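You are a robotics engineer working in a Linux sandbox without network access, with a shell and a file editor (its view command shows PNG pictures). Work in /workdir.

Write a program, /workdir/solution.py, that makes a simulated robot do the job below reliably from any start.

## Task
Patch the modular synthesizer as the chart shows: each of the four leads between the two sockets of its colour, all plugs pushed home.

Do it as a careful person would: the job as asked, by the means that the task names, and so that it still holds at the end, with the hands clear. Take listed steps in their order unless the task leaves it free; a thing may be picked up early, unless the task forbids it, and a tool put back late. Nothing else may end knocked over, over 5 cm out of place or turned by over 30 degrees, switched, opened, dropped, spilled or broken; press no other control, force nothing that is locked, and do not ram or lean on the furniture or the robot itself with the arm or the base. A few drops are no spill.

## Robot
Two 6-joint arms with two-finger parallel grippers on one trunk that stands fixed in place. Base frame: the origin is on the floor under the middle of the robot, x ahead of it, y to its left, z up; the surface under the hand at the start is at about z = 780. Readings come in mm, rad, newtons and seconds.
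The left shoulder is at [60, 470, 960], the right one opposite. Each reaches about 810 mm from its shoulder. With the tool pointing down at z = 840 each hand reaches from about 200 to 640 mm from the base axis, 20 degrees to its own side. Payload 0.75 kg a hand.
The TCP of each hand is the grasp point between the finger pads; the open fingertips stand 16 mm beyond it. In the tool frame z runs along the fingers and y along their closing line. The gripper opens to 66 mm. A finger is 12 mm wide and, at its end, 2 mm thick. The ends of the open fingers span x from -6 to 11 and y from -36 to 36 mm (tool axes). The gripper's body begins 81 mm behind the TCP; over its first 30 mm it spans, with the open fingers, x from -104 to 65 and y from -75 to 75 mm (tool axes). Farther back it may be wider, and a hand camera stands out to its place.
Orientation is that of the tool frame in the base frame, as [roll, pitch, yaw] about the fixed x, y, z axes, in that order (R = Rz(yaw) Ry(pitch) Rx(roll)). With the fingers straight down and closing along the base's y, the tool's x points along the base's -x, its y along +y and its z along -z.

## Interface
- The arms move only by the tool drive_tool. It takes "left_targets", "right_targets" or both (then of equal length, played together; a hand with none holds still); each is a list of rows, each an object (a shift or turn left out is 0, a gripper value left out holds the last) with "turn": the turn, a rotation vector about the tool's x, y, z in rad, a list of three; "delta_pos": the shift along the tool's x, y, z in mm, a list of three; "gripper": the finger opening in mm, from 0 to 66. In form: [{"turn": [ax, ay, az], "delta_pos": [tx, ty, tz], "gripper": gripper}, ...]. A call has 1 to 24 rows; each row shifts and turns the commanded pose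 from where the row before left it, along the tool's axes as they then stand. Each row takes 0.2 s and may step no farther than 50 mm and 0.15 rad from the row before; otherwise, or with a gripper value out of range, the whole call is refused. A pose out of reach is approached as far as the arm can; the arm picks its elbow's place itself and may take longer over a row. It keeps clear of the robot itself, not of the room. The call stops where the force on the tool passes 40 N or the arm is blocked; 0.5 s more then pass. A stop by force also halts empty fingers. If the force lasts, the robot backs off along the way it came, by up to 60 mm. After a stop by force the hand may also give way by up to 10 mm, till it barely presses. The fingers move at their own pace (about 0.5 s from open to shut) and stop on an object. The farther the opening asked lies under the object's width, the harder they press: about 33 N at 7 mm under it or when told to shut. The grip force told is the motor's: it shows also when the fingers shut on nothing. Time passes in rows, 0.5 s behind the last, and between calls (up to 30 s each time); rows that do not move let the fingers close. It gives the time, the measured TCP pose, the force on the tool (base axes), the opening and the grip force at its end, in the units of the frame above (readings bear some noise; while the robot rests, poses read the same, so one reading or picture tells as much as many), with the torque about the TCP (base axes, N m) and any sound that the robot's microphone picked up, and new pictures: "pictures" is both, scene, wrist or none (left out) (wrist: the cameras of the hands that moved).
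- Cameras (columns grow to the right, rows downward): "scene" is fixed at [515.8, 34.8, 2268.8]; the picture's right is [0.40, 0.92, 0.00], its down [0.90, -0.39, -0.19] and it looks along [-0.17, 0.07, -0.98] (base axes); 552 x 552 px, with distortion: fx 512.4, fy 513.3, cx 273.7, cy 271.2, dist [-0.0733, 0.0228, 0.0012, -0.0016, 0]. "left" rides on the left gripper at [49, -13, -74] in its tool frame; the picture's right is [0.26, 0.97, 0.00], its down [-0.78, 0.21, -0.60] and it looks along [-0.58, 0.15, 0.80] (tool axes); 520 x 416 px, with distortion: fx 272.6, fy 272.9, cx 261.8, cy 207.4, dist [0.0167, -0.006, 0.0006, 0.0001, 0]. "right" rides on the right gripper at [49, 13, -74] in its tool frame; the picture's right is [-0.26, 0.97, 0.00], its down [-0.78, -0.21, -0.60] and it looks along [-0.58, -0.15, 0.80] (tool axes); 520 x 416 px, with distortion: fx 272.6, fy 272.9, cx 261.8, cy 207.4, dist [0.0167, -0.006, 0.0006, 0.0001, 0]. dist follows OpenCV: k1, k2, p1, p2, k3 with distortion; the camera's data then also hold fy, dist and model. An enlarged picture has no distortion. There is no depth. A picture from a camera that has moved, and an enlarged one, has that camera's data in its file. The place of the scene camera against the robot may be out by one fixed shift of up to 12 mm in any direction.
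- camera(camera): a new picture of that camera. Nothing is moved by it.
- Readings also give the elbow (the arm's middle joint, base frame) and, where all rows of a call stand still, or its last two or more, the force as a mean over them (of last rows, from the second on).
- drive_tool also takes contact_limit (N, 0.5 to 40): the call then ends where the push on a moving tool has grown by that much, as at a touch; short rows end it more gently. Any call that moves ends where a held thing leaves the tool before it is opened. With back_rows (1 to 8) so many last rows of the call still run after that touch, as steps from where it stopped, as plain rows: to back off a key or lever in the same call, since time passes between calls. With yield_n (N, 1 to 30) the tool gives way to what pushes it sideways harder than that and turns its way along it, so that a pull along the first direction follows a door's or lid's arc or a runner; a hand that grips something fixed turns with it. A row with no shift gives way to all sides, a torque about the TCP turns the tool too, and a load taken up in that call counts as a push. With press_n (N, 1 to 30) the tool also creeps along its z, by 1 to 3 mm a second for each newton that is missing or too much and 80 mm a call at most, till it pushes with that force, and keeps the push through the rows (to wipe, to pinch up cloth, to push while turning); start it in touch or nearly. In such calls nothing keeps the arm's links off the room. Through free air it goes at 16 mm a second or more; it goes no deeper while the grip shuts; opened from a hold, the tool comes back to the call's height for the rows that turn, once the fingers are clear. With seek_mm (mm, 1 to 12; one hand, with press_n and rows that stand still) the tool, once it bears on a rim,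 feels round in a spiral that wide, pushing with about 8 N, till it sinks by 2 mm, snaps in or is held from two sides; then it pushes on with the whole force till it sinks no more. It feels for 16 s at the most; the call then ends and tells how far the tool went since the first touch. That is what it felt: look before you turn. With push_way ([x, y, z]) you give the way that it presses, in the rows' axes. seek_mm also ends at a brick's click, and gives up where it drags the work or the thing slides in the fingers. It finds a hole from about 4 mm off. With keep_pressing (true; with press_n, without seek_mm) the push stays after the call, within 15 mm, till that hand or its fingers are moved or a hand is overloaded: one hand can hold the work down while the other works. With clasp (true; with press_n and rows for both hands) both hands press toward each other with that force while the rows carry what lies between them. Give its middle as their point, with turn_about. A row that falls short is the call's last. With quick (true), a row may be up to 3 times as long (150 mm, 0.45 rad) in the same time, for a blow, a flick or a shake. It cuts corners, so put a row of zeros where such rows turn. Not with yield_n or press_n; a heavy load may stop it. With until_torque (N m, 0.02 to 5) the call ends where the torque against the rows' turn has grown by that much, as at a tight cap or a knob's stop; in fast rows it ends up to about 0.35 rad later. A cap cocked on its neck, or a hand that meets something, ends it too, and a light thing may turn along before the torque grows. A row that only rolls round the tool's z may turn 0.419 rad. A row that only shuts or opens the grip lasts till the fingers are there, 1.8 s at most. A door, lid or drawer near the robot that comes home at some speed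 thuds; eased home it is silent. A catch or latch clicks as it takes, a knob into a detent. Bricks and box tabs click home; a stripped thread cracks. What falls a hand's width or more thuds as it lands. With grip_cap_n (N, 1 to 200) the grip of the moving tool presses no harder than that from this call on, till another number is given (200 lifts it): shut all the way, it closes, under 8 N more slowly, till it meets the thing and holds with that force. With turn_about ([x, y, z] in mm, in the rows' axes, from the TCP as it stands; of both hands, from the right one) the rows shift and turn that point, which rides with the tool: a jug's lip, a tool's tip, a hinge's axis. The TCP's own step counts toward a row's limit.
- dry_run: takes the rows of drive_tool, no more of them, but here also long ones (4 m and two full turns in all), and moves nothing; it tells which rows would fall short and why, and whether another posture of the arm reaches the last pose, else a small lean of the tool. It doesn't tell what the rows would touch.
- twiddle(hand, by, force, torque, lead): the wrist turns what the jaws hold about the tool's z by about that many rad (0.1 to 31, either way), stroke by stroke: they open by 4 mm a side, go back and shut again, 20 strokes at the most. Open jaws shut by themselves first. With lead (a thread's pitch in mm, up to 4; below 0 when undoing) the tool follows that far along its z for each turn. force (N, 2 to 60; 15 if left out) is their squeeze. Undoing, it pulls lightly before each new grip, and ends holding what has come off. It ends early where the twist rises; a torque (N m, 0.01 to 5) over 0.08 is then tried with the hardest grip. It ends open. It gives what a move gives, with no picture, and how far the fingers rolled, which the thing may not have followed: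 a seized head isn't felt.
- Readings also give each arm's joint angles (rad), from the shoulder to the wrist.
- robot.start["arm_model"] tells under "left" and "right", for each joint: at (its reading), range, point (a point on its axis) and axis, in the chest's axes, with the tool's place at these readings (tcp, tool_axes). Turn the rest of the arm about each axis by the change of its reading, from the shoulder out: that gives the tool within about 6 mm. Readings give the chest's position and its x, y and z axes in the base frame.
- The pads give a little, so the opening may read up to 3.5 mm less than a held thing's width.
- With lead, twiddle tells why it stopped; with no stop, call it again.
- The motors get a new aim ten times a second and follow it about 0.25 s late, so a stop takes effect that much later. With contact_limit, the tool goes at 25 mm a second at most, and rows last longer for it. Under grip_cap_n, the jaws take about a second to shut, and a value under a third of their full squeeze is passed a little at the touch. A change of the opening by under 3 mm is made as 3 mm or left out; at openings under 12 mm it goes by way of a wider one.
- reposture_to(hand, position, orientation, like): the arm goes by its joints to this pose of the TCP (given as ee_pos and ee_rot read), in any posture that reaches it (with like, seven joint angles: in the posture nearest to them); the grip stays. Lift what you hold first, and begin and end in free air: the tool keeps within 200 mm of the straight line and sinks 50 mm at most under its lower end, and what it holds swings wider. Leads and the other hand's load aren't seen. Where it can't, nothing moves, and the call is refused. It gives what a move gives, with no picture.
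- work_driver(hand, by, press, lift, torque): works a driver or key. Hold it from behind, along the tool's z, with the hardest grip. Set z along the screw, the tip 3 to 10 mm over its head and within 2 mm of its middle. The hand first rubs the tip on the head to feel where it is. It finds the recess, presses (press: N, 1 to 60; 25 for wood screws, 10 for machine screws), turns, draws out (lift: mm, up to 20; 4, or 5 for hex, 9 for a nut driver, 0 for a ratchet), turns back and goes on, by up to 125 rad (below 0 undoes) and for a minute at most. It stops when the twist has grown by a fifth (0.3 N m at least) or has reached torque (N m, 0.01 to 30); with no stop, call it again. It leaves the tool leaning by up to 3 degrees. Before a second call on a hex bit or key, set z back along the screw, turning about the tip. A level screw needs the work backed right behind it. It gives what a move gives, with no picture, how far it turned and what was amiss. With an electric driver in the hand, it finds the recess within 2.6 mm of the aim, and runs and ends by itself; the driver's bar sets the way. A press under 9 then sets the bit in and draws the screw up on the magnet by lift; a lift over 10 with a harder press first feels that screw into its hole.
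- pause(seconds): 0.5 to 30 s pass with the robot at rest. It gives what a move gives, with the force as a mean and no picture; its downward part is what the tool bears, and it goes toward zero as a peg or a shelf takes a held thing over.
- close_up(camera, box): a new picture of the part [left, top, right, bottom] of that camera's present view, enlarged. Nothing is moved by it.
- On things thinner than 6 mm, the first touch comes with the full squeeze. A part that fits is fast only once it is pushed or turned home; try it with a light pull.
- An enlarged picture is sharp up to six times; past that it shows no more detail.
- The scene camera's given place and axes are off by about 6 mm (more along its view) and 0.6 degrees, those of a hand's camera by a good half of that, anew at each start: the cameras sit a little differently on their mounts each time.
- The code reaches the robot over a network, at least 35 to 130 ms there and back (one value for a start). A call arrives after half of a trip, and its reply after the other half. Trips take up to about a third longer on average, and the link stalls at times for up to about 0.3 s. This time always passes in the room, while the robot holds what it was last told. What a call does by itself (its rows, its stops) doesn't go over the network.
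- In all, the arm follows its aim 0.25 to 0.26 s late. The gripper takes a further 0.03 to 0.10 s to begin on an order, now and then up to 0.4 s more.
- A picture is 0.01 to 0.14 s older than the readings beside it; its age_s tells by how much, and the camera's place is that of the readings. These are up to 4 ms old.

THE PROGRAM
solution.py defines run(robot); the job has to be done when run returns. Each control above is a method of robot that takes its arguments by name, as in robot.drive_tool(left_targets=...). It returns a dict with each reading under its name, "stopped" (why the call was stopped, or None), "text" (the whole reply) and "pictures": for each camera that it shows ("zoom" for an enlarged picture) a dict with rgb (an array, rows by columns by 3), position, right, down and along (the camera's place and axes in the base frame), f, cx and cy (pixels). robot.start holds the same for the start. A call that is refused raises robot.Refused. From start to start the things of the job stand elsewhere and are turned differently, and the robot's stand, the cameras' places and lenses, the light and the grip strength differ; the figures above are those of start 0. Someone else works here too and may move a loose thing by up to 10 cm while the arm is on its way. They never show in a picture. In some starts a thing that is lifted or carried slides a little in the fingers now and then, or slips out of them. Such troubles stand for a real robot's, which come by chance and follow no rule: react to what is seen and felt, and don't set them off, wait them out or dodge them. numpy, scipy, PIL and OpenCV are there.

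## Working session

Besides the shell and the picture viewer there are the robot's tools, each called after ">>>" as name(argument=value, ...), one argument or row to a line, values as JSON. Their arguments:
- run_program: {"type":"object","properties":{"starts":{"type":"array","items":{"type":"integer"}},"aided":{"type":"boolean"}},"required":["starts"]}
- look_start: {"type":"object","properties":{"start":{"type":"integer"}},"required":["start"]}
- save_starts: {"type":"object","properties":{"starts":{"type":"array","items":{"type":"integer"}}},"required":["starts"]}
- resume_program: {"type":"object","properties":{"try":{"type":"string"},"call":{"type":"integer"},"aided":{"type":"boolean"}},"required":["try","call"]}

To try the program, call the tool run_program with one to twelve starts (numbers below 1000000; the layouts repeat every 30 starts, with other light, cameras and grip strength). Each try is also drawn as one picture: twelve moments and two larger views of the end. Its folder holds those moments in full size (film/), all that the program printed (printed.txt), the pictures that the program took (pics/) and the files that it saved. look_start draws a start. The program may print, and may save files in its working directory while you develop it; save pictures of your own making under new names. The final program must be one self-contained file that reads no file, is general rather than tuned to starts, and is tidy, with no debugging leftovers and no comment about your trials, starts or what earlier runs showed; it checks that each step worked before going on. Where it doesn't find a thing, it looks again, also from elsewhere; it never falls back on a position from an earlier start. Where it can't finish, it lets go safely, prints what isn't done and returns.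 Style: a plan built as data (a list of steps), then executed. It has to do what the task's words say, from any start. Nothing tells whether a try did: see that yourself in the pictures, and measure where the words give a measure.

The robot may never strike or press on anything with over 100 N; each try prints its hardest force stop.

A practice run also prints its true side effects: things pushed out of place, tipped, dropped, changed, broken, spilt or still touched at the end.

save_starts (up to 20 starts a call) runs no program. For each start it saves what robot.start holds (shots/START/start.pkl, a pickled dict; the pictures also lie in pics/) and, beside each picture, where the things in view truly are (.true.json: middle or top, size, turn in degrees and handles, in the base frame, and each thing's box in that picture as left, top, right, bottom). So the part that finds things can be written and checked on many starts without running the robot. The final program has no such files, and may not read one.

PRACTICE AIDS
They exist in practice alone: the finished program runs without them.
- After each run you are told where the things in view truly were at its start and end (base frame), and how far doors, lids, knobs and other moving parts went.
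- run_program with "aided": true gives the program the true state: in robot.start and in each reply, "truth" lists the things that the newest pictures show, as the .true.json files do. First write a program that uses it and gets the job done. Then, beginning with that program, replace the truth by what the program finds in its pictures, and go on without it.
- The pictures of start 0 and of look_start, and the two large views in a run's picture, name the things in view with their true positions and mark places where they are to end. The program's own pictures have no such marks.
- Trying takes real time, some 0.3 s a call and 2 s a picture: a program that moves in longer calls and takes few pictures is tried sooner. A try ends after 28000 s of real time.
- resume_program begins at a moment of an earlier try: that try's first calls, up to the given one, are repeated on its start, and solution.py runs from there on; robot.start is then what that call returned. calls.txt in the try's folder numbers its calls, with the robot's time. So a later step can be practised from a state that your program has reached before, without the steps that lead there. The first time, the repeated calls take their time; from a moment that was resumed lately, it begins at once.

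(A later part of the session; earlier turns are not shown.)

```bash
cd /workdir; cat src/a_geom.py src/b_panel.py src/c_hand.py
```

```text
import contextlib
import copy
import functools
import itertools
import math
from collections import Counter, namedtuple

import cv2
import numpy as np
from scipy.optimize import least_squares
from scipy.spatial import cKDTree
from scipy.spatial.transform import Rotation

# All lengths are in mm. Poses are 4 x 4 matrices.
UP = np.array([0.0, 0.0, 1.0])


# ---------------------------------------------------------------- geometry

def unit(v):
    v = np.asarray(v, float)
    return v / np.linalg.norm(v, axis=-1, keepdims=True)


def pose(rotation=None, position=(0, 0, 0)):
    T = np.eye(4)
    if rotation is not None:
        T[:3, :3] = rotation
    T[:3, 3] = position
    return T


def spin(vector):
    return cv2.Rodrigues(np.asarray(vector, float))[0]


def spin_of(rotation):
    return Rotation.from_matrix(rotation).as_rotvec()


def inverse(T):
    return pose(T[:3, :3].T, -T[:3, :3].T @ T[:3, 3])


def place(T, points):
    return np.asarray(points, float) @ T[:3, :3].T + T[:3, 3]


def shifted(T, by):
    return pose(T[:3, :3], T[:3, 3] + by)


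def nudged(T, step):
    """T moved by a shift (step[:3]) and a turn about its own origin (step[3:]), in world axes."""
    return pose(spin(step[3:]) @ T[:3, :3], T[:3, 3] + step[:3])


def gap(A, B):
    """The step that takes pose A to pose B."""
    return np.r_[B[:3, 3] - A[:3, 3], spin_of(B[:3, :3] @ A[:3, :3].T)]


def axes(z, x):
    z = unit(z)
    x = unit(np.asarray(x, float) - z * np.dot(x, z))
    return np.stack([x, np.cross(z, x), z], 1)


def heading(angle):
    return np.array([np.cos(angle), np.sin(angle), 0.0])


def slope(azimuth, dip):
    return heading(azimuth) * np.cos(dip) - UP * np.sin(dip)


def bearing(way):
    return np.arctan2(way[1], way[0])


def angle_between(a, b):
    return float(np.arccos(np.clip(np.dot(unit(a), unit(b)), -1, 1)))


def from_box(points, low, high):
    """How far points are outside a box (below 0: inside)."""
    out = np.maximum(np.asarray(low) - points, points - high)
    return np.linalg.norm(np.maximum(out, 0), axis=-1) + np.minimum(out.max(-1), 0)


class View:
    """A picture, its lens and the pose of its camera."""

    def __init__(self, picture):
        self.rgb = np.ascontiguousarray(picture["rgb"])
        self.focal = np.array([picture["f"], picture.get("fy", picture["f"])], float)
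        self.centre = np.array([picture["cx"], picture["cy"]], float)
        self.dist = np.array(picture.get("dist", np.zeros(5)), float)
        self.size = np.array(self.rgb.shape[1::-1])
        self.pose = pose(axes(picture["along"], picture["right"]), picture["position"])
        # How far things may seem shifted in this view, and how far a fit found them to be.
        self.doubt, self.offset = 1.5, np.zeros(3)
        # The tools' poses and openings at the time, where fingers may hide something.
        self.fingers = []

    def project(self, points, camera=None):
        q = place(inverse(self.pose if camera is None else camera), points)
        depth = np.maximum(q[..., 2], 1.0)
        x, y = np.clip(q[..., 0] / depth, -3, 3), np.clip(q[..., 1] / depth, -3, 3)
        k1, k2, p1, p2, _ = self.dist
        r2 = np.minimum(x * x + y * y, 2.0)
        s = 1 + r2 * (k1 + k2 * r2)
        flat = np.stack([x * s + 2 * p1 * x * y + p2 * (r2 + 2 * x * x),
                         y * s + 2 * p2 * x * y + p1 * (r2 + 2 * y * y)], -1)
        return np.where(q[..., 2:] > 1.0, flat * self.focal + self.centre, -1e4)

    def ray(self, pixels):
        matrix = np.array([[self.focal[0], 0, self.centre[0]], [0, self.focal[1], self.centre[1]], [0, 0, 1]])
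        flat = cv2.undistortPoints(np.asarray(pixels, float).reshape(-1, 1, 2), matrix, self.dist).reshape(np.shape(pixels))
        return unit(np.insert(flat, 2, 1, axis=-1)) @ self.pose[:3, :3].T

    def holds(self, pixels, margin=0):
        return np.all((pixels >= margin) & (pixels <= self.size - 1 - margin), -1)

    def sample(self, image, pixels):
        pixels = np.asarray(pixels, np.float32)
        return cv2.remap(image, pixels[..., 0], pixels[..., 1], cv2.INTER_LINEAR, borderMode=cv2.BORDER_REPLICATE)

    def flatten(self, image, frame, us, vs):
        """The image as it lies on the xy plane of a frame, and which part of that is in view."""
        u, v = np.meshgrid(us, vs)
        pixels = self.project(place(frame, np.stack([u, v, 0 * u], -1)))
        return self.sample(image, pixels), self.holds(pixels)

    def search(self, image, face, step, frames, reach):
        """Where a flat face, drawn with pixels of a given size, fits best on the planes of the frames: (score, pose)."""
        us, best = np.arange(-reach, reach, step), (-1, None)
        for frame in frames:
            flat, _ = self.flatten(image, frame, us, us)
            _, score, _, (i, j) = cv2.minMaxLoc(cv2.matchTemplate(flat, face, cv2.TM_CCOEFF_NORMED))
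            if score > best[0]:
                middle = np.array([us[i], us[j]]) + step * (np.array(face.shape[::-1]) - 1) / 2
                best = (score, frame @ pose(position=(*middle, 0)))
        return best

    def grey(self):
        return cv2.cvtColor(self.rgb, cv2.COLOR_RGB2GRAY).astype(np.float32)


class Chain:
    """The kinematics of one arm, from the model that the robot gives."""

    def __init__(self, model, chest):
        self.moving = [j for j, (low, high) in enumerate(model["range"]) if high > low]
        self.axes = unit(np.array(model["axis"])[self.moving] @ chest[:3, :3].T)
        self.points = place(chest, np.array(model["point"])[self.moving])
        self.rest = np.array(model["at"])[self.moving]
        self.limits = np.array(model["range"])[self.moving]
        x, _, z = model["tool_axes"]
        self.tool = chest @ pose(axes(z, x), model["tcp"])
        self.shoulder = self.points[1]
        self.wrist = (self.tool[:3, 3] - self.points[4]) @ self.tool[:3, 2]

    def slack(self, q):
        """How far the joints are from the nearest end of their ranges."""
        return np.minimum(q - self.limits[:, 0], self.limits[:, 1] - q).min()

    def forward(self, q):
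        """The tool's pose, the Jacobian and a point on each joint's axis."""
        R, t = np.eye(3), np.zeros(3)
        ways, points = np.empty((6, 3)), np.empty((6, 3))
        for j in range(6):
            ways[j], points[j] = R @ self.axes[j], R @ self.points[j] + t
            R = R @ spin(self.axes[j] * (q[j] - self.rest[j]))
            t = points[j] - R @ self.points[j]
        T = pose(R, t) @ self.tool
        return T, np.vstack([np.cross(ways, T[:3, 3] - points).T, ways.T]), points

    def solve(self, target, q):
        """The joint angles nearest to q that reach the target, or None."""
        q = np.array(q, float)
        weight = np.array([1, 1, 1, 200, 200, 200.0])
        for _ in range(40):
            T, J, _ = self.forward(q)
            miss = gap(T, target) * weight
            if np.abs(miss).max() < 0.02:
                return q
            J = J * weight[:, None]
            step = np.linalg.solve(J.T @ J + 4 * np.eye(6), J.T @ miss)
            q = np.clip(q + step * min(1, 0.4 / np.abs(step).max()), *self.limits.T)
        return None


# ---------------------------------------------------------------- the synthesizer's panel
# Panel axes: x along the row of modules, y toward the knobs, z up; origin in the middle of its face.

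DESK = 780.0
MODULE = 59.0
CASE = np.array([162.0, 67.0])
PANEL_HEIGHT = 50.0
SOCKETS = {
    "wobble sine": (-132, -12), "wobble square": (-104, -40),
    "oscillator pitch": (-73, -12), "oscillator out": (-45, -40),
    "filter in": (-14, -12), "filter sweep": (-14, -42), "filter out": (15, -27),
    "envelope gate": (45, -12), "envelope out": (73, -40),
    "output in": (104, -12), "output level": (132, -40),
}
KNOBS = [(MODULE * m, 40.0) for m in range(-2, 3)]
SCREWS = [(MODULE * m + u, v) for m in range(-2, 3) for u in (-23, 23) for v in (-58.5, 58.5)]


def facing_robot(height):
    """Level frames over the middle of the desk, for all the ways in which a thing may face the robot."""
    return [pose(spin(UP * angle), (430, 0, height)) for angle in np.radians(np.arange(-150, -29, 3))]


class Panel:
    """Where the panel is, what it looks like, and where a camera that sees it must be."""

    SCALE = 3
    PATCH = 16
    US = np.arange(-180, 180.1, 1 / SCALE)
    VS = np.arange(-95, 95.1, 1 / SCALE)

    def __init__(self):
        self.pose = None
        u, v = np.meshgrid(self.US, self.VS)
        self.face = np.full(u.shape, 70, np.float32)
        self.face[(abs(abs(u) - MODULE) < 29) & (abs(v) < 62)] = 210
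        for centres, radius, shade in ((SCREWS, 2.1, 155), (SOCKETS.values(), 4.3, 190),
                                       (SOCKETS.values(), 2.2, 25), (KNOBS, 9.5, 40), (KNOBS[::2], 7.0, 220)):
            for a, b in centres:
                self.face[np.hypot(u - a, v - b) < radius] = shade
        self.face = cv2.GaussianBlur(self.face, (0, 0), 1.0)
        self.marks = np.array(SCREWS + list(SOCKETS.values()), float)

    def socket(self, name):
        return place(self.pose, [*SOCKETS[name], 0.5])

    def search(self, view):
        """The best fit of the striped face over the desk in a wide picture: (score, pose)."""
        face = cv2.resize(self.face, None, fx=1 / (3 * self.SCALE), fy=1 / (3 * self.SCALE),
                          interpolation=cv2.INTER_AREA)[11:-11, 11:-11]
        return view.search(view.grey(), face, 3, facing_robot(DESK + PANEL_HEIGHT), 600)

    def matches(self, view, grey, reach):
        """Marks of the face, and the places on the panel's plane at which the view shows them."""
        flat, inside = view.flatten(grey, self.pose, self.US, self.VS)
        h, r = self.PATCH, int(reach * self.SCALE)
        found = []
        for mark in self.marks:
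            i, j = np.round((mark - (self.US[0], self.VS[0])) * self.SCALE).astype(int)
            if not inside[j - r:j + r + 1, i - r:i + r + 1].any():
                continue
            score = cv2.matchTemplate(flat[j - h - r:j + h + r + 1, i - h - r:i + h + r + 1],
                                      self.face[j - h:j + h + 1, i - h:i + h + 1], cv2.TM_CCOEFF_NORMED)
            _, top, _, (a, b) = cv2.minMaxLoc(score)
            ci, cj = i + a - r, j + b - r
            if top < 0.6 or not (0 < a < 2 * r and 0 < b < 2 * r) or not inside[cj - h:cj + h + 1, ci - h:ci + h + 1].all():
                continue
            s = score[b - 1:b + 2, a - 1:a + 2].astype(float)
            twist = (s[0, 0] + s[2, 2] - s[0, 2] - s[2, 0]) / 4
            curve = np.array([[s[1, 0] + s[1, 2] - 2 * s[1, 1], twist], [twist, s[0, 1] + s[2, 1] - 2 * s[1, 1]]])
            if np.linalg.eigvalsh(curve).max() > -0.002:
                continue
            fine = -np.linalg.solve(curve, [(s[1, 2] - s[1, 0]) / 2, (s[2, 1] - s[0, 1]) / 2])
            found.append((mark, mark + (np.array([a, b]) - r + np.clip(fine, -1, 1)) / self.SCALE))
        return np.array(found).reshape(-1, 2, 2)

    def locate(self, views, reach=20, doubt=(15, 15, 15, 0.08, 0.08, 0.08)):
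        """Corrects the pose of the camera that took these views; returns the number of marks that agree, or 0."""
        guess = views[0].pose
        greys = [view.grey() for view in views]
        step, count = np.zeros(6), 0
        for reach in (reach, min(reach, 5), 2):
            pairs = [self.matches(view, grey, reach) for view, grey in zip(views, greys)]
            owner = np.concatenate([np.full(len(p), k) for k, p in enumerate(pairs)])
            pairs = np.concatenate(pairs)
            count = 0
            if len(pairs) < 8:
                break
            _, keep = cv2.findHomography(pairs[:, 0], pairs[:, 1], cv2.RANSAC, 0.4 + 0.05 * reach)
            if keep is None or keep.sum() < 8:
                break
            keep = keep.ravel() > 0
            points = place(self.pose, np.pad(pairs[keep], ((0, 0), (0, 0), (0, 1))))
            groups = [(view, points[owner[keep] == k, 0], view.project(points[owner[keep] == k, 1]))
                      for k, view in enumerate(views)]

            def misses(x):
                camera = nudged(guess, x)
                return np.concatenate([(v.project(marks, camera) - seen).ravel() / 0.3 for v, marks, seen in groups]
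                                      + [x / doubt])

            fit = least_squares(misses, step, loss="soft_l1", x_scale=doubt)
            step = fit.x
            count = int((np.linalg.norm(fit.fun[:-6].reshape(-1, 2), axis=1) < 3).sum())
            for view in views:
                view.pose = nudged(guess, step)
        if count < 8:
            for view in views:
                view.pose = guess
            return 0
        return count

    def learn(self, views):
        """Takes the face, lettering included, from located views, and picks marks on it."""
        total, weight = np.zeros_like(self.face), np.zeros_like(self.face)
        for view in views:
            flat, inside = view.flatten(view.grey(), self.pose, self.US, self.VS)
            share = cv2.distanceTransform(inside.astype(np.uint8), cv2.DIST_L2, 3).clip(0, 60)
            total += flat * share
            weight += share
        self.face = np.where(weight > 0, total / np.maximum(weight, 1e-6), self.face).astype(np.float32)
        u, v = np.meshgrid(self.US, self.VS)
        allowed = (abs(u) < 142) & (v > -56) & (v < 18) & (weight > 0)
        for a, b in self.marks:
            allowed &= np.hypot(u - a, v - b) > 7
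        corners = cv2.goodFeaturesToTrack(self.face, 120, 0.08, 5 * self.SCALE, mask=allowed.astype(np.uint8),
                                          blockSize=5 * self.SCALE)
        self.marks = np.vstack([self.marks, corners.reshape(-1, 2) / self.SCALE + (self.US[0], self.VS[0])])


# ---------------------------------------------------------------- the robot's cameras and arms

FINGER_END = 16.0
# The gripper's body, its two cameras and the wrist, as boxes in the tool's axes.
HAND_BOXES = (((-35, -75, -135), (25, 75, -72)), ((-104, -25, -135), (0, 25, -86)),
              ((25, -28, -112), (66, 28, -66)), ((-42, -42, -260), (42, 42, -135)))


class Trouble(Exception):
    """A step did not work out."""


class Camera:
    """Takes whole or enlarged pictures."""

    def __init__(self, robot, name):
        self.robot, self.name = robot, name
        self.lens = View(robot.start["pictures"][name])
        self.pose = self.lens.pose

    def take(self, target=None, width=0):
        """The whole picture, or the part that is so wide at the target."""
        if target is not None:
            size = self.lens.size
            pixels = self.lens.focal[0] * width / np.linalg.norm(target - self.pose[:3, 3])
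            half = size * np.clip(pixels / size[0], 1 / 6, 1) / 2
            middle = np.clip(self.lens.project(target, self.pose), half, size - half)
            box = [int(edge) for edge in (*(middle - half), *(middle + half))]
            return View(self.robot.close_up(camera=self.name, box=box)["pictures"]["zoom"])
        return View(self.robot.camera(camera=self.name)["pictures"][self.name])

    def look(self, target=None, width=0):
        view = self.take(target, width)
        view.pose = self.pose
        return view


def finger_size(back):
    """Where a finger's two edges are and how thick it is, so far behind its end."""
    return np.maximum(-4.5 - 0.36 * back, -29), np.minimum(10 + 0.3 * back, 31), np.minimum(2 + 0.3 * back, 26)


def hidden(view, points):
    """Which points the fingers hide in a view."""
    lines = points[:, None] + unit(view.pose[:3, 3] - points)[:, None] * np.arange(0, 80.0)[:, None]
    covered = np.zeros(len(points), bool)
    for tool, opening in view.fingers:
        x, y, z = np.moveaxis(place(inverse(tool), lines), -1, 0)
        low, high, thick = finger_size(FINGER_END - z)
        out = abs(y) - opening / 2
        covered |= ((z < FINGER_END + 1) & (x > low - 1) & (x < high + 1) & (out > 0) & (out < thick + 1)).any(1)
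    return covered


def from_hand(points, opening):
    """How far points (tool axes) are from the hand."""
    low, high, thick = finger_size(np.maximum(FINGER_END - points[..., 2], 0))
    out = opening / 2 + thick
    fingers = np.stack([low, -out, 0 * low - 72], -1), np.stack([high, out, 0 * low + FINGER_END], -1)
    return np.min([from_box(points, *box) for box in (fingers, *HAND_BOXES)], axis=0)


@functools.lru_cache(None)
def hand_shape(opening):
    """Points on the fingers, the gripper, its cameras and the wrist, in the tool's axes."""
    points = []
    for back in (0, 7, 15, 25, 36, 48, 61, 75):
        low, high, thick = finger_size(back)
        points += [(x, y * (opening / 2 + out), FINGER_END - back)
                   for x in (low, (low + high) / 2, high) for y in (-1, 1) for out in (0, thick)]
    points += itertools.product((-35, 25), range(-75, 76, 15), (-72, -110))
    points += itertools.product((-60, -82, -104), (-25, 0, 25), (-90, -110, -132))
    points += [(x, y, z) for x, z in ((40, -66), (56, -74), (66, -88), (50, -112)) for y in (-28, -10, 10, 28)]
    points += [(42 * np.cos(k), 42 * np.sin(k), z) for k in np.arange(8) * np.pi / 4 for z in range(-135, -240, -25)]
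    return np.array(points, float)


class Hand:
    """One arm. Its joints read a little wrong, so its model is fitted to what its camera sees of the panel."""

    # Unknowns: six joint offsets, the arm's place against the panel, the camera's place on the hand.
    DOUBT = np.array([0.01, 0.01, 0.01, 0.04, 0.04, 0.08, 15, 15, 4, 0.003, 0.003, 0.02, 4, 4, 4, 0.005, 0.005, 0.005])
    SIGHTING = np.array([0.4, 0.4, 0.4, 0.003, 0.003, 0.003])
    STIFFNESS = np.array([100, 190, 190, 60, 115, 40]) * 1e3
    # How far a joint's aim has to lead it before it moves (rad).
    STICKING = np.array([6, 10, 7, 2, 1.5, 2]) * 1e-3

    def __init__(self, robot, side):
        start = robot.start
        self.robot, self.side = robot, side
        self.sign = 1 if side == "left" else -1
        self.camera = Camera(robot, side)
        self.told = Chain(start["arm_model"][side], pose(np.array(start["chest axes"]).T, start["chest position"]))
        self.read(start)
        self.command, self.aims = self.reading, self.joints
        self.given_mount = inverse(self.reading) @ self.camera.pose
        self.sag, self.sticking = np.zeros(6), self.STICKING
        self.sightings = []
        self.adjust(np.zeros(18))

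    def read(self, reply):
        self.reading = pose(Rotation.from_euler("xyz", reply[self.side + "_ee_rot"]).as_matrix(), reply[self.side + "_ee_pos"])
        rounded = np.array(reply[self.side + "_joint angles"])[self.told.moving]
        exact = self.told.solve(self.reading, rounded)
        self.joints = rounded if exact is None else exact
        self.force = np.array(reply[self.side + "_force"])
        self.opening = reply[self.side + "_opening"]

    def adjust(self, unknowns):
        middle = pose(position=(430, 0, 830))
        shift = nudged(middle, unknowns[6:12]) @ inverse(middle)
        chain = copy.copy(self.told)
        chain.rest = chain.rest - unknowns[:6]
        chain.axes, chain.points = chain.axes @ shift[:3, :3].T, place(shift, chain.points)
        chain.tool = shift @ chain.tool
        self.unknowns, self.chain = unknowns, chain
        self.mount = self.given_mount @ nudged(np.eye(4), unknowns[12:])

    def learn(self, camera):
        """Refits the model to one more true pose of the camera."""
        self.sightings = self.sightings[:5] + self.sightings[5:][-6:] + [(self.joints, camera)]

        def misses(unknowns):
            self.adjust(unknowns)
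            return np.concatenate([gap(self.chain.forward(q)[0] @ self.mount, seen) / self.SIGHTING
                                   for q, seen in self.sightings] + [unknowns / self.DOUBT])

        self.adjust(least_squares(misses, self.unknowns, x_scale=self.DOUBT, loss="soft_l1", f_scale=2, max_nfev=10).x)

    @property
    def tool(self):
        return self.chain.forward(self.joints)[0]

    def look(self, target=None, width=0):
        self.camera.pose = self.tool @ self.mount
        view = self.camera.take(target, width)
        crept = self.told.solve(view.pose @ inverse(self.given_mount), self.joints)
        self.joints = self.joints if crept is None else crept
        view.pose = self.tool @ self.mount
        return view

    def sees(self, point, within):
        """Whether a point is near enough and in the half of the camera's picture that the fingers leave free."""
        camera, lens = self.tool @ self.mount, self.camera.lens
        pixel = lens.project(point, camera)
        return np.linalg.norm(point - camera[:3, 3]) < within and lens.holds(pixel, 35) and pixel[1] < lens.centre[1]

    def body(self, q):
        """Points on the whole arm."""
        T, _, joints = self.chain.forward(q)
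        links = [np.linspace(joints[a], joints[b], 8) for a, b in ((1, 2), (2, 4))]
        return np.vstack([place(T, hand_shape(40)[::2]), *links])

    # -- planning

    def posture(self, T):
        """Joint angles for a pose of the tool, elbow up and wrist bent, or None."""
        wrist = place(T, (0, 0, -self.chain.wrist)) - self.chain.shoulder
        if not 200 < np.linalg.norm(wrist) < 595 or np.hypot(*wrist[:2]) < 130:
            return None
        for roll in (0, -2, 2):
            q = self.chain.solve(T, [-self.sign * np.arctan2(wrist[1], wrist[0]), 0.3, 1.5, 0, 1.3, roll])
            if q is not None and q[4] > 0.25 and abs(q[3]) < 2.3 and q[2] > 0.4:
                return q if self.chain.slack(q) > 0.1 else None
        return None

    def viewpoints(self, target, way, distance):
        """Postures in which the camera looks along a way at the target, past the fingers."""
        ray = self.mount[:3, :3] @ unit([0, -0.4, 1])
        upright = axes(way, self.chain.shoulder - target - 300 * UP) @ axes(ray, (1, 0, 0)).T
        for roll in (0, 0.7, -0.7, 1.4, -1.4):
            turned = spin(way * roll) @ upright
            q = self.posture(pose(turned, target - way * distance - turned @ self.mount[:3, 3]))
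            if q is not None:
                yield q

    def route(self, start, end, point=(0, 0, 0), pace=40):
        """Joint angles that take a point of the tool along a straight line, easing off, while the wrist turns evenly."""
        a, b = (place(self.chain.forward(q)[0], point) for q in (start, end))
        count = 2 + int(1.3 * max(np.linalg.norm(b - a) / pace, np.abs(end - start).max() / (0.003 * pace)))
        path = []
        for share in np.sin(np.linspace(0, np.pi / 2, count + 1)[1:]):
            even = start + share * (end - start)
            turned = self.chain.forward(even)[0][:3, :3]
            q = self.chain.solve(pose(turned, a + share * (b - a) - turned @ point), even)
            path.append(even if q is None or np.abs(q - even).max() > 0.6 else q)
        return path

    # -- moving

    def send(self, path, grip=None):
        """Plays joint aims as rows; returns the text of the replies."""
        rows, text = [], ""
        for aims in path:
            step = gap(self.command, self.told.forward(aims)[0])
            count = 1 + int(max(np.linalg.norm(step[:3]) / 45, np.linalg.norm(step[3:]) / 0.13))
            for between in np.linspace(self.aims, aims, count + 1)[1:]:
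                T = self.told.forward(between)[0]
                row = inverse(self.command) @ T
                rows.append({"delta_pos": row[:3, 3].tolist(), "turn": spin_of(row[:3, :3]).tolist()})
                self.command = T
            self.aims = aims
        if grip is not None:
            rows[0]["gripper"] = grip
        for first in range(0, len(rows), 24):
            reply = self.robot.drive_tool(**{self.side + "_targets": rows[first:first + 24]})
            self.read(reply)
            text += reply["text"]
            if reply["stopped"] or "out of reach" in reply["text"]:
                self.take_bearings()
                raise Trouble(reply["stopped"] or "a pose was out of reach")
        return text

    def take_bearings(self):
        """After a move that ended early: tells the arm to stay where it is, so that its command is known again."""
        self.command, self.aims = self.reading, self.joints
        try:
            self.read(self.robot.reposture_to(
                hand=self.side, position=self.reading[:3, 3].tolist(), like=np.insert(self.joints, 2, 0).tolist(),
                orientation=Rotation.from_matrix(self.reading[:3, :3]).as_euler("xyz").tolist()))
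        except self.robot.Refused:
            pass

    def follow(self, path, grip=None):
        """Goes through joint angles, each joint's aim leading it by its friction."""
        steps = np.diff([self.joints, *path], axis=0)
        way, aims = np.zeros(6), []
        for q, step in zip(path, steps):
            way = np.clip(way + step / 0.003, -1, 1)
            aims.append(q + self.sag + way * self.sticking)
        self.send(aims, grip)
        self.sag = self.sag + 0.7 * (path[-1] - self.joints)

    def go(self, end, point=(0, 0, 0), pace=40, grip=None):
        self.follow(self.route(self.joints, end, point, pace), grip)

    def move_by(self, shift, pace):
        """Shifts the tool, as far as it can reach."""
        ends = (self.chain.solve(shifted(self.tool, share * shift), self.joints) for share in (1, 0.6, 0.3, 0))
        self.go(next(q for q in ends if q is not None), pace=pace)

    def feel(self):
        """Rocks the joints to and fro, to find how far an aim has to lead each of them either way."""
        rock = np.array([20, -26, 24, 8, 8, 8]) * 1e-3
        middle, lags = self.joints + self.sag, []
        for shares in ((0.6, 0.9, 1), (0.2, -0.5, -0.85, -1)):
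            self.send([middle + rock * share for share in shares])
            lags.append(self.aims - self.joints)
        felt = np.sign(rock) * (lags[0] - lags[1]) / 2
        self.sag = np.mean(lags, axis=0)
        self.sticking = np.r_[(self.sticking + np.clip(felt / self.STICKING, 0.4, 2) * self.STICKING)[:3] / 2, self.STICKING[3:]]
        return felt

    def edge(self, T, point, push=0, gain=0.8):
        """A small step toward a pose, with the joints set to bear a downward push (N) at a point of the tool."""
        wanted = self.chain.solve(T, self.joints)
        if wanted is None:
            raise Trouble("a pose is out of reach")
        now, J, _ = self.chain.forward(self.joints)
        sinking = -(J[2] + np.cross(J[3:].T, now[:3, :3] @ point)[:, 2])
        change = wanted - self.joints
        expected = self.joints + gain * change
        text = self.send([expected + self.sag + self.sticking * np.clip(change / 0.002, -1, 1) + push * sinking / self.STIFFNESS])
        if not push:
            self.sag = self.sag + 0.3 * np.clip(expected - self.joints, -0.006, 0.006)
        return text

    def rest(self, grip=None):
        """Takes the push off the joints and, if told, works the fingers."""
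        self.send([self.joints + self.sag] * (2 if grip is None else 5), grip)
```

```bash
cd /workdir; cat src/d_plug.py src/e_room.py
```

```text
# ---------------------------------------------------------------- plugs
# Places on a plug are counted back from the tip of its pin.

COLOURS = ("red", "green", "yellow", "blue")
PIN, MIDDLE, LENGTH = 14.0, 27.0, 51.0
RADIUS, PIN_RADIUS = 5.5, 1.75
CORD, CORD_STEP = 300.0, 5.0  # the length of a cord from tail to tail, and the steps in which it is traced
UNSEEN = -0.3  # the evidence for a cord at a place that a view does not show


def radius_at(places):
    return np.interp(places, (38, 42, LENGTH), (RADIUS, 4.0, 2.8))


def hues(rgb):
    """Red over green and green over blue, as logarithms: shade changes them little."""
    logs = np.log(cv2.GaussianBlur(rgb.astype(np.float32), (0, 0), 0.8) + 8)
    return logs[..., 0] - logs[..., 1], logs[..., 1] - logs[..., 2]


def tint(view, colour):
    """How far each pixel has a lead's colour (up to 1) or lacks it (down to -1)."""
    a, b = hues(view.rgb)
    tests = {"red": (a - 0.75 * b - 0.3, 5 * b + 0.25),
             "yellow": (b - 1.5 * a - 0.36, 3 * a + 0.1),
             "green": (-a - 0.05, 1.5 * b + 0.2 * a - 0.25),
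             "blue": (-b - 0.2, 0.05 - a)}
    return np.clip(np.minimum(*tests[colour]) / 0.25, -1, 1)


def thickness(view, colour, near):
    """How deep each pixel lies inside the colour, or outside it (below 0), in mm at the distance of a point."""
    scale = view.focal[0] / place(inverse(view.pose), near)[2]
    kernel = np.ones((1 + 2 * int(0.8 * scale),) * 2, np.uint8)
    strength = np.ptp(cv2.GaussianBlur(view.rgb, (0, 0), 0.8), axis=2) * (tint(view, colour) > 0)
    # Colour bleeds into a grey ground, so the edge is where it has fallen to half.
    mask = (strength > 0.5 * cv2.dilate(strength, np.ones((5, 5), np.uint8))).astype(np.uint8)
    mask = cv2.morphologyEx(mask, cv2.MORPH_CLOSE, kernel)
    return (cv2.distanceTransform(mask, cv2.DIST_L2, 5) - cv2.distanceTransform(1 - mask, cv2.DIST_L2, 5)) / scale, scale


def blobs(view, colour, near):
    """Pixels in the middle of patches of a colour that are as thick and as long as a plug."""
    depth, scale = thickness(view, colour, near)
    count, labels, stats, _ = cv2.connectedComponentsWithStats((depth > 3.2).astype(np.uint8))
    found = []
    for k in range(1, count):
        rows, columns = np.nonzero(labels == k)
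        weight = depth[rows, columns] - 3.2
        if 0.6 < weight.max() < 5.5 and stats[k, 2:4].max() < 75 * scale:
            found.append(np.average([columns, rows], axis=1, weights=weight ** 2))
    return found


def outline(middles, ways, eye, spacing):
    """Points on the outlines of plugs as an eye sees them, the outward ways there, their places and their worth."""
    middles, ways = middles[..., None, :], ways[..., None, :]
    sight = unit(middles - eye)
    side = unit(np.cross(ways, sight) + 1e-9)
    facing = np.sum(ways * sight, -1, keepdims=True)
    slant = np.sqrt(1.000001 - facing ** 2)
    ahead = np.cross(ways, side) * np.where(facing > 0, 1, -1)
    along, rim = np.arange(PIN + 2, LENGTH - 1, spacing), np.arange(0.45, 1.3, spacing / 12)
    rear = rim[rim > 0.7]
    places = np.tile(np.r_[along, np.full(len(rim), PIN), np.full(len(rear), 38)], 2)[:, None]
    turn = np.r_[np.full(len(along), np.pi / 2), rim, np.pi - rear]
    turn = np.r_[turn, -turn][:, None]
    points = middles + ways * (MIDDLE - places) + radius_at(places) * (np.cos(turn) * ahead + np.sin(turn) * side)
    outward = unit(np.cos(turn) * np.cross(sight, side) + np.sin(turn) * np.maximum(abs(facing), 1e-3) * side)
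    worth = np.where(places > 38, np.clip(((places - 36) * slant - 2.5) / 2, 0, 1), 1.0)
    worth = np.where(np.cos(turn) < -0.1, np.clip((0.45 - slant) / 0.1, 0, 1), worth)
    return points, outward, places[:, 0], worth[..., 0]


class Plug:
    """A plug's middle, and the way that its pin points."""

    def __init__(self, middle, way):
        self.middle, self.way = np.array(middle, float), unit(way)

    def at(self, places):
        return self.middle + np.multiply.outer(MIDDLE - np.asarray(places, float), self.way)

    def moved(self, T):
        return Plug(place(T, self.middle), T[:3, :3] @ self.way)

    def distance(self, points):
        places = np.clip(MIDDLE - (points - self.middle) @ self.way, 0, LENGTH)
        return np.linalg.norm(points - self.at(places), axis=-1) - RADIUS

    @staticmethod
    def likeliest(views, colour, middles, ways, handicap=0):
        """Of many plugs, the one whose outline best matches the views."""
        score = np.zeros(len(ways)) - handicap
        for view in views:
            image = tint(view, colour)
            points, outward, _, worth = outline(middles, ways, view.pose[:3, 3], 3)
            step = view.sample(image, view.project(points - 2.2 * outward)) - view.sample(image, view.project(points + 2.5 * outward))
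            score += (step * worth).sum(1) / worth.sum(1)
        return Plug(middles[np.argmax(score)], ways[np.argmax(score)])

    @staticmethod
    def guess(views, colour, middles):
        """The plug that best matches the views, with its middle near one of the given points."""
        fat = sum(view.sample(thickness(view, colour, middles[0])[0], view.project(middles)[None])[0].clip(-8, 5)
                  for view in views)
        k = np.arange(500)
        rise, round_ = 1 - (2 * k + 1) / 500, k * 2.39996
        ways = np.stack([np.sqrt(1 - rise ** 2) * np.cos(round_), np.sqrt(1 - rise ** 2) * np.sin(round_), rise], 1)
        middles = np.concatenate([middles[np.argmax(fat)] + shift * ways for shift in (-5, -2.5, 0, 2.5, 5)])
        return Plug.likeliest(views, colour, middles, np.tile(ways, (5, 1)))

    @staticmethod
    def find(views, colour, middles):
        """That guess, fitted, and the shares of its outline that agree."""
        fits = [Plug.guess(views, colour, middles).fit(views, colour)]
        plug, shares = fits[0]
        if 0.35 < np.median(shares) < 0.8:
            fits.append(plug.search(views, colour, MIDDLE, [*2 * np.eye(3), 5 * plug.way], 0.12 * np.eye(3)).fit(views, colour))
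        return max(fits, key=lambda fit: sum(fit[1]))

    def search(self, views, colour, pivot, shifts, turns):
        """The best match among plugs that are shifted, and turned about a place, by shares of the given vectors."""
        plug, random = self, np.random.default_rng(0)
        for scale in (1, 0.3):
            shares = random.normal(0, scale, (8000, len(shifts) + len(turns)))
            ways = Rotation.from_rotvec(shares[:, len(shifts):] @ np.array(turns)).apply(plug.way)
            middles = plug.at(pivot) + shares[:, :len(shifts)] @ np.array(shifts) + (pivot - MIDDLE) * ways
            plug = Plug.likeliest(views, colour, middles, ways, 0.03 * (shares ** 2).sum(1))
        return plug

    def edges(self, view, image, reach):
        """The outline's outward ways and places, how far outside it the colour's edge is, its worth, and how sure the edge is."""
        points, outward, places, worth = outline(self.middle + view.offset, self.way, view.pose[:3, 3], 1.25)
        steps = np.arange(-reach - 1, reach + 1.05, 0.1)
        pixels = view.project(points[:, None] + steps[:, None] * outward[:, None])
        sums = np.cumsum(view.sample(image, pixels), 1)
        drop = (2 * sums[:, 10:-10] - sums[:, :-20] - sums[:, 20:]) / 10
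        best = drop.argmax(1)
        worth = worth * view.holds(pixels).all(1) * ~hidden(view, points + 0.5 * outward)
        sure = np.clip(drop.max(1) / 0.7, 0, 1) ** 2 * (best > 0) * (best < drop.shape[1] - 1)
        return outward, places, steps[10 + best] + 0.05, worth, sure

    def pin_edges(self, view, reach):
        """The same for the bare pin, whose two edges are sought as a pair."""
        places = np.arange(2, PIN - 1)
        points, sight = self.at(places) + view.offset, unit(self.at(PIN) - view.pose[:3, 3])
        side = np.cross(self.way, sight)
        seen = ((PIN - places) * np.linalg.norm(side) > 1 + RADIUS * (self.way @ sight)) & ~hidden(view, points)
        side = unit(side)
        steps = np.arange(-reach - PIN_RADIUS - 0.4, reach + PIN_RADIUS + 0.45, 0.1)
        pixels = view.project(points[:, None] + steps[:, None] * side)
        seen &= view.holds(pixels).all(1)
        shades = np.log(view.sample(view.rgb, pixels) + 20.0)
        contrast = np.linalg.norm(shades[:, 8:] - shades[:, :-8], axis=2)[seen].sum(0) / max(seen.sum(), 4)
        width = round(20 * PIN_RADIUS)
        both = np.sqrt(contrast[width:] * contrast[:-width])
        best = both.argmax()
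        sure = np.clip(both[best] / 0.4, 0, 1) ** 2 * (0 < best < len(both) - 1)
        return np.tile(side, (len(places), 1)), places, np.full(len(places), 0.1 * best - reach), 1.0 * seen, np.full(len(places), sure)

    def fit(self, views, colour, doubt=(6, 0.4), ties=()):
        """The plug fitted to its outlines, and for each view the share of the outline that agrees.

        A tie (place, way, doubt) holds that place on the plug from moving along the way."""
        plug, images = self, [tint(view, colour) for view in views]
        # Unknowns: the plug's shift and turn; for each view, its offset and how much wider it shows the colour.
        prior = np.diag(1 / np.r_[[doubt[0]] * 3, [doubt[1]] * 3, np.concatenate([[view.doubt] * 3 + [0.3] for view in views])])
        prior = np.vstack([prior] + [np.r_[way, (way - self.way * (way @ self.way)) * (MIDDLE - where), np.zeros(4 * len(views))] / slack
                                     for where, way, slack in ties])
        prior, unknowns = prior.T @ prior, np.zeros(prior.shape[1])
        for view in views:
            view.offset = np.zeros(3)
        for reach in (4, 3, 2, 1.5, 1.2, 1.2):
            rows, misses, worths, weights = [], [], [], []
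            for k, (view, image) in enumerate(zip(views, images)):
                parts = [plug.edges(view, image, reach)] + ([plug.pin_edges(view, reach)] if reach <= 2 else [])
                outward, places, found, worth, sure = (np.concatenate(part) for part in zip(*parts))
                row = np.zeros((len(found), len(unknowns)))
                row[:, :3] = row[:, 6 + 4 * k:9 + 4 * k] = outward
                row[:, 3:6] = (outward - np.outer(outward @ plug.way, plug.way)) * (MIDDLE - places)[:, None]
                row[:, 9 + 4 * k] = places >= PIN
                rows.append(row)
                misses.append(found - row[:, 9 + 4 * k] * unknowns[9 + 4 * k])
                worths.append(worth * (places >= PIN))
                weights.append(worth * sure)
            A, b, weight = np.vstack(rows), np.concatenate(misses), np.concatenate(weights)
            step = np.zeros(len(unknowns))
            for width in np.geomspace(reach, 0.25 + reach / 6, 5):
                w = weight / (1 + ((A @ step - b) / width) ** 2) ** 2 / 0.6 ** 2
                step = np.linalg.solve(A.T @ (A * w[:, None]) + prior, A.T @ (w * b) - prior @ unknowns)
            unknowns = unknowns + step
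            plug = Plug(self.middle + unknowns[:3], self.way + unknowns[3:6])
            for k, view in enumerate(views):
                view.offset = unknowns[6 + 4 * k:9 + 4 * k]
        return plug, [float(np.sum(w * (abs(row @ step - miss) < 0.5) * (worth > 0)) / max(worth.sum(), 20))
                      for row, miss, worth, w in zip(rows, misses, worths, weights)]


def cord_evidence(view, colour, near):
    """How well each pixel of a view bears out that a cord passes there."""
    evidence = np.clip(thickness(view, colour, near)[0] + 1.5, -4, 3)
    coarse = np.stack(np.meshgrid(*(np.linspace(0, size - 1, 64) for size in view.size)), -1)
    fingers = hidden(view, view.pose[:3, 3] + 125 * view.ray(coarse).reshape(-1, 3)).reshape(64, 64).astype(np.uint8)
    fingers = cv2.resize(cv2.dilate(fingers, np.ones((3, 3), np.uint8)), view.rgb.shape[1::-1])
    return np.where(fingers, np.maximum(evidence, UNSEEN), evidence)


def trace(views, colour, plug, solid):
    """Points along a plug's cord as far as the views agree on it. Solid tells which points lie in things that hide it."""
    images = [cord_evidence(view, colour, plug.middle) for view in views]
    bends = np.array([(0, 0)] + [0.15 * ring * heading(k * np.pi / 3 / ring)[:2] for ring in (1, 2, 3) for k in range(6 * ring)])
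    own = plug.at(np.arange(1, LENGTH + 1, CORD_STEP))
    paths, ways, scores, best = own[None], -plug.way[None], np.zeros(1), (0, own)
    for _ in range(int((CORD + LENGTH) / CORD_STEP)):
        across = unit(np.cross(ways, (0.53, 0.29, 0.1)))
        ways = unit(ways[:, None] + bends @ np.stack([across, np.cross(ways, across)], 1))
        points = paths[:, -1:] + CORD_STEP * ways
        doubled = np.linalg.norm(paths[:, :-6] - paths[:, -1:], axis=2).min(1) < 7
        scores = (scores - 3 * len(views) * doubled)[:, None] - 8 * (bends ** 2).sum(1) - 20 * solid(points)
        matches = []
        for view, image in zip(views, images):
            pixels = view.project(points)
            behind = solid(points + np.multiply.outer((6, 20, 40), unit(view.pose[:3, 3] - points))).any(0)
            matches.append(np.where(view.holds(pixels) & ~behind, view.sample(image, pixels), UNSEEN))
        # Where there are views to spare, something may be in the way in one of them.
        worst = np.minimum(np.min(matches, 0), 0)
        scores = scores + np.sum(matches, 0) + (0.5 if len(views) < 4 else -0.6) * worst - 1
        order = np.argsort(-scores, axis=None)[:3000]
        _, first = np.unique(np.round(points.reshape(-1, 3)[order] / 1.5), axis=0, return_index=True)
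        rows, columns = np.unravel_index(order[np.sort(first)[:250]], scores.shape)
        paths = np.concatenate([paths[rows], points[rows, columns, None]], 1)
        ways, scores = ways[rows, columns], scores[rows, columns]
        best = max(best, (scores[0], paths[0]), key=lambda option: option[0])
    return best[1][len(own) - 1:]


# ---------------------------------------------------------------- the chart and the other things on the desk

class Chart:
    """The card that leans on the desk. It shows the panel's sockets, coloured where a lead goes."""

    HALF = np.array([160.0, 102.0])
    LEAN = pose(spin([np.radians(32), 0, 0]))
    HEIGHT = 55.0

    def __init__(self):
        self.pose = None

    @staticmethod
    def dot(socket):
        u, v = SOCKETS[socket]
        return np.array([1.03 * u - 0.5, 1.27 * v - 15, 0])

    def face(self, step, squeeze=1.0):
        u, v = np.meshgrid(np.arange(-170, 170.1, step), np.arange(-112, 112.1, step / squeeze))
        face = np.where((abs(u) < self.HALF[0]) & (abs(v) < self.HALF[1]), 5.3, 4.0)
        face[(abs(abs(abs(u) - 61) - 61) < 29.5) & (v > -95) & (v < 66)] = 5.0
        return cv2.GaussianBlur(face.astype(np.float32), (0, 0), 0.7)

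    def search(self, view, near=False):
        """Finds the card anywhere on the desk, or near where it was; returns how well it fits."""
        image = np.log(view.rgb[..., 2].astype(np.float32) + 30)
        if near:
            level = self.pose @ inverse(self.LEAN)
        else:
            _, level = view.search(image, self.face(4, self.LEAN[1, 1]), 4, facing_robot(DESK + self.HEIGHT), 1000)
        for step, turn in ((3, 0.05), (1.5, 0.012)):
            frames = [nudged(level, (0, 0, 0, 0, 0, turn * k)) @ self.LEAN for k in range(-3, 4)]
            score, found = view.search(image, self.face(step), step, frames, 210)
            eye, middle = view.pose[:3, 3], found[:3, 3]
            self.pose = pose(found[:3, :3], eye + (middle - eye) * (DESK + self.HEIGHT - eye[2]) / (middle[2] - eye[2]))
            level = self.pose @ inverse(self.LEAN)
        return score

    def read(self, view):
        """The two sockets of each colour, or None if the view does not show them."""
        patch = np.array([(u, v, 0) for u in range(-4, 5) for v in range(-4, 5)])
        pixels = view.project(place(self.pose, [self.dot(socket) + patch for socket in SOCKETS]))
        pairs = {}
        for colour in COLOURS:
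            share = (view.sample(tint(view, colour), pixels) > 0).mean(1)
            pairs[colour] = [socket for socket, part in zip(SOCKETS, share) if part > 0.55]
        return pairs if all(len(pair) == 2 for pair in pairs.values()) else None


def from_post(points, foot, radius, height):
    across = np.linalg.norm(points[..., :2] - foot[:2], axis=-1)
    return from_box(np.stack([across, points[..., 2] - foot[2]], -1), (-radius, -99), (radius, height))


class Room:
    """What a hand has to keep clear of."""

    STEP = 4.0
    XS, YS = np.arange(100, 900, STEP), np.arange(-900, 900, STEP)
    # Other gear on the desk is taken to be this high.
    GEAR_HEIGHT = 70.0
    ROBOT_BASE = (-300, -700, 0), (170, 700, 835)

    def __init__(self, panel, chart):
        self.panel, self.chart = panel, chart
        self.from_gear = None
        # The sockets in which plugs stand, with their colours.
        self.filled = {}
        # Points along the cords that start from those plugs, but for the lead in hand.
        self.cords = np.empty((0, 3))

    def survey(self, view):
        """Maps all that covers the desk's wood, but for the synthesizer, the chart and the leads."""
        a, b = hues(view.rgb)
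        brown, glare = (b - a > -0.1) & (b - 1.5 * a < 0.22), view.rgb[..., 0] > 251
        wood = brown & (glare | (a > 0.43 * np.median(a[brown & (a > 0.2) & (view.rgb[..., 0] > 100)])))
        x, y = np.meshgrid(self.XS, self.YS)
        gear = np.ones(x.shape, bool)
        for height in (35, 0):
            points = np.stack([x, y, np.full(x.shape, DESK + height)], -1)
            bare = view.sample(wood.astype(np.float32), view.project(points)) > 0.5
            sight = unit(view.pose[:3, 3] - points)
            known = np.min([self.from_known(points + sight * length) for length in range(0, 121, 15)], axis=0) < 12
            gear &= ~bare & ~known
        kernel = cv2.getStructuringElement(cv2.MORPH_ELLIPSE, (5, 5))
        open_desk = cv2.morphologyEx(bare.astype(np.uint8), cv2.MORPH_OPEN, kernel, iterations=2)
        edge = np.median(self.XS[open_desk[abs(self.YS) < 450].argmax(1)])
        gear = (gear & (x > edge + 15)).astype(np.uint8)
        # What is no wider than a plug with its shadow is not gear.
        for operation, times in ((cv2.MORPH_OPEN, 1), (cv2.MORPH_CLOSE, 1), (cv2.MORPH_OPEN, 2), (cv2.MORPH_CLOSE, 3)):
            gear = cv2.morphologyEx(gear, operation, kernel, iterations=times)
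        self.from_gear = self.STEP * (cv2.distanceTransform(1 - gear, cv2.DIST_L2, 5) - cv2.distanceTransform(gear, cv2.DIST_L2, 5))

    def from_known(self, points):
        on_panel = place(inverse(self.panel.pose), points)
        on_chart = place(inverse(self.chart.pose), points)
        footprint = place(self.chart.LEAN, on_chart)
        half = self.chart.HALF * (1, self.chart.LEAN[1, 1])
        chart = np.maximum(on_chart[..., 2], from_box(footprint, (*-half, -99), (*half, self.chart.HEIGHT)))
        return np.minimum(from_box(on_panel, (*-CASE, -99), (*CASE, 0)), chart)

    def solid(self, points):
        return (self.from_known(points) < -2) | (points[..., 2] < DESK - 2)

    def from_cords(self, points):
        return cKDTree(self.cords).query(points)[0]

    def from_arches(self, points):
        """How far points are from the space in which cords arch."""
        space = from_box(place(inverse(self.panel.pose), points), (-240, -110, -99), (240, 90, 120))
        return np.minimum(space, self.from_cords(points) - 22)

    def lookup(self, grid, points):
        cells = np.round((points[..., :2] - (self.XS[0], self.YS[0])) / self.STEP).astype(int)
        return grid[cells[..., 1].clip(0, len(self.YS) - 1), cells[..., 0].clip(0, len(self.XS) - 1)]

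    def caught(self, cord):
        """The number of the point at which a traced cord runs in under other gear, or None."""
        cord = cord[:int(CORD / CORD_STEP)]
        outside = self.lookup(self.from_gear, cord)
        touching = np.flatnonzero((outside < 5) & (cord[:, 2] < DESK + 12))
        if len(touching) and (outside.min() < -3 or len(cord) - touching[-1] < 6 and len(cord) * CORD_STEP < CORD - 20):
            return max(1, touching[0])
        return None

    def away_from_gear(self, point):
        rows, columns = np.nonzero(self.from_gear < 0)
        steps = point[:2] - np.stack([self.XS[columns], self.YS[rows]], 1)
        return heading(bearing(steps[np.linalg.norm(steps, axis=1) < 110].sum(0)))

    def clearance(self, points, but=None):
        """How far points are from all things, but for the plug in the socket named."""
        across, above = self.lookup(self.from_gear, points), points[..., 2] - DESK - self.GEAR_HEIGHT
        gear = np.hypot(np.maximum(across, 0), np.maximum(above, 0)) + np.minimum(np.maximum(across, above), 0)
        posts = [from_post(points, foot, 10, 17) for foot in place(self.panel.pose, np.pad(KNOBS, ((0, 0), (0, 1))))]
        posts += [from_post(points, self.panel.socket(socket), radius, height)
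                  for socket in self.filled if socket != but for radius, height in ((RADIUS, 26), (2.5, 42))]
        return np.min([points[..., 2] - DESK, self.from_known(points), gear,
                       from_box(points, *self.ROBOT_BASE), *posts], axis=0)
```

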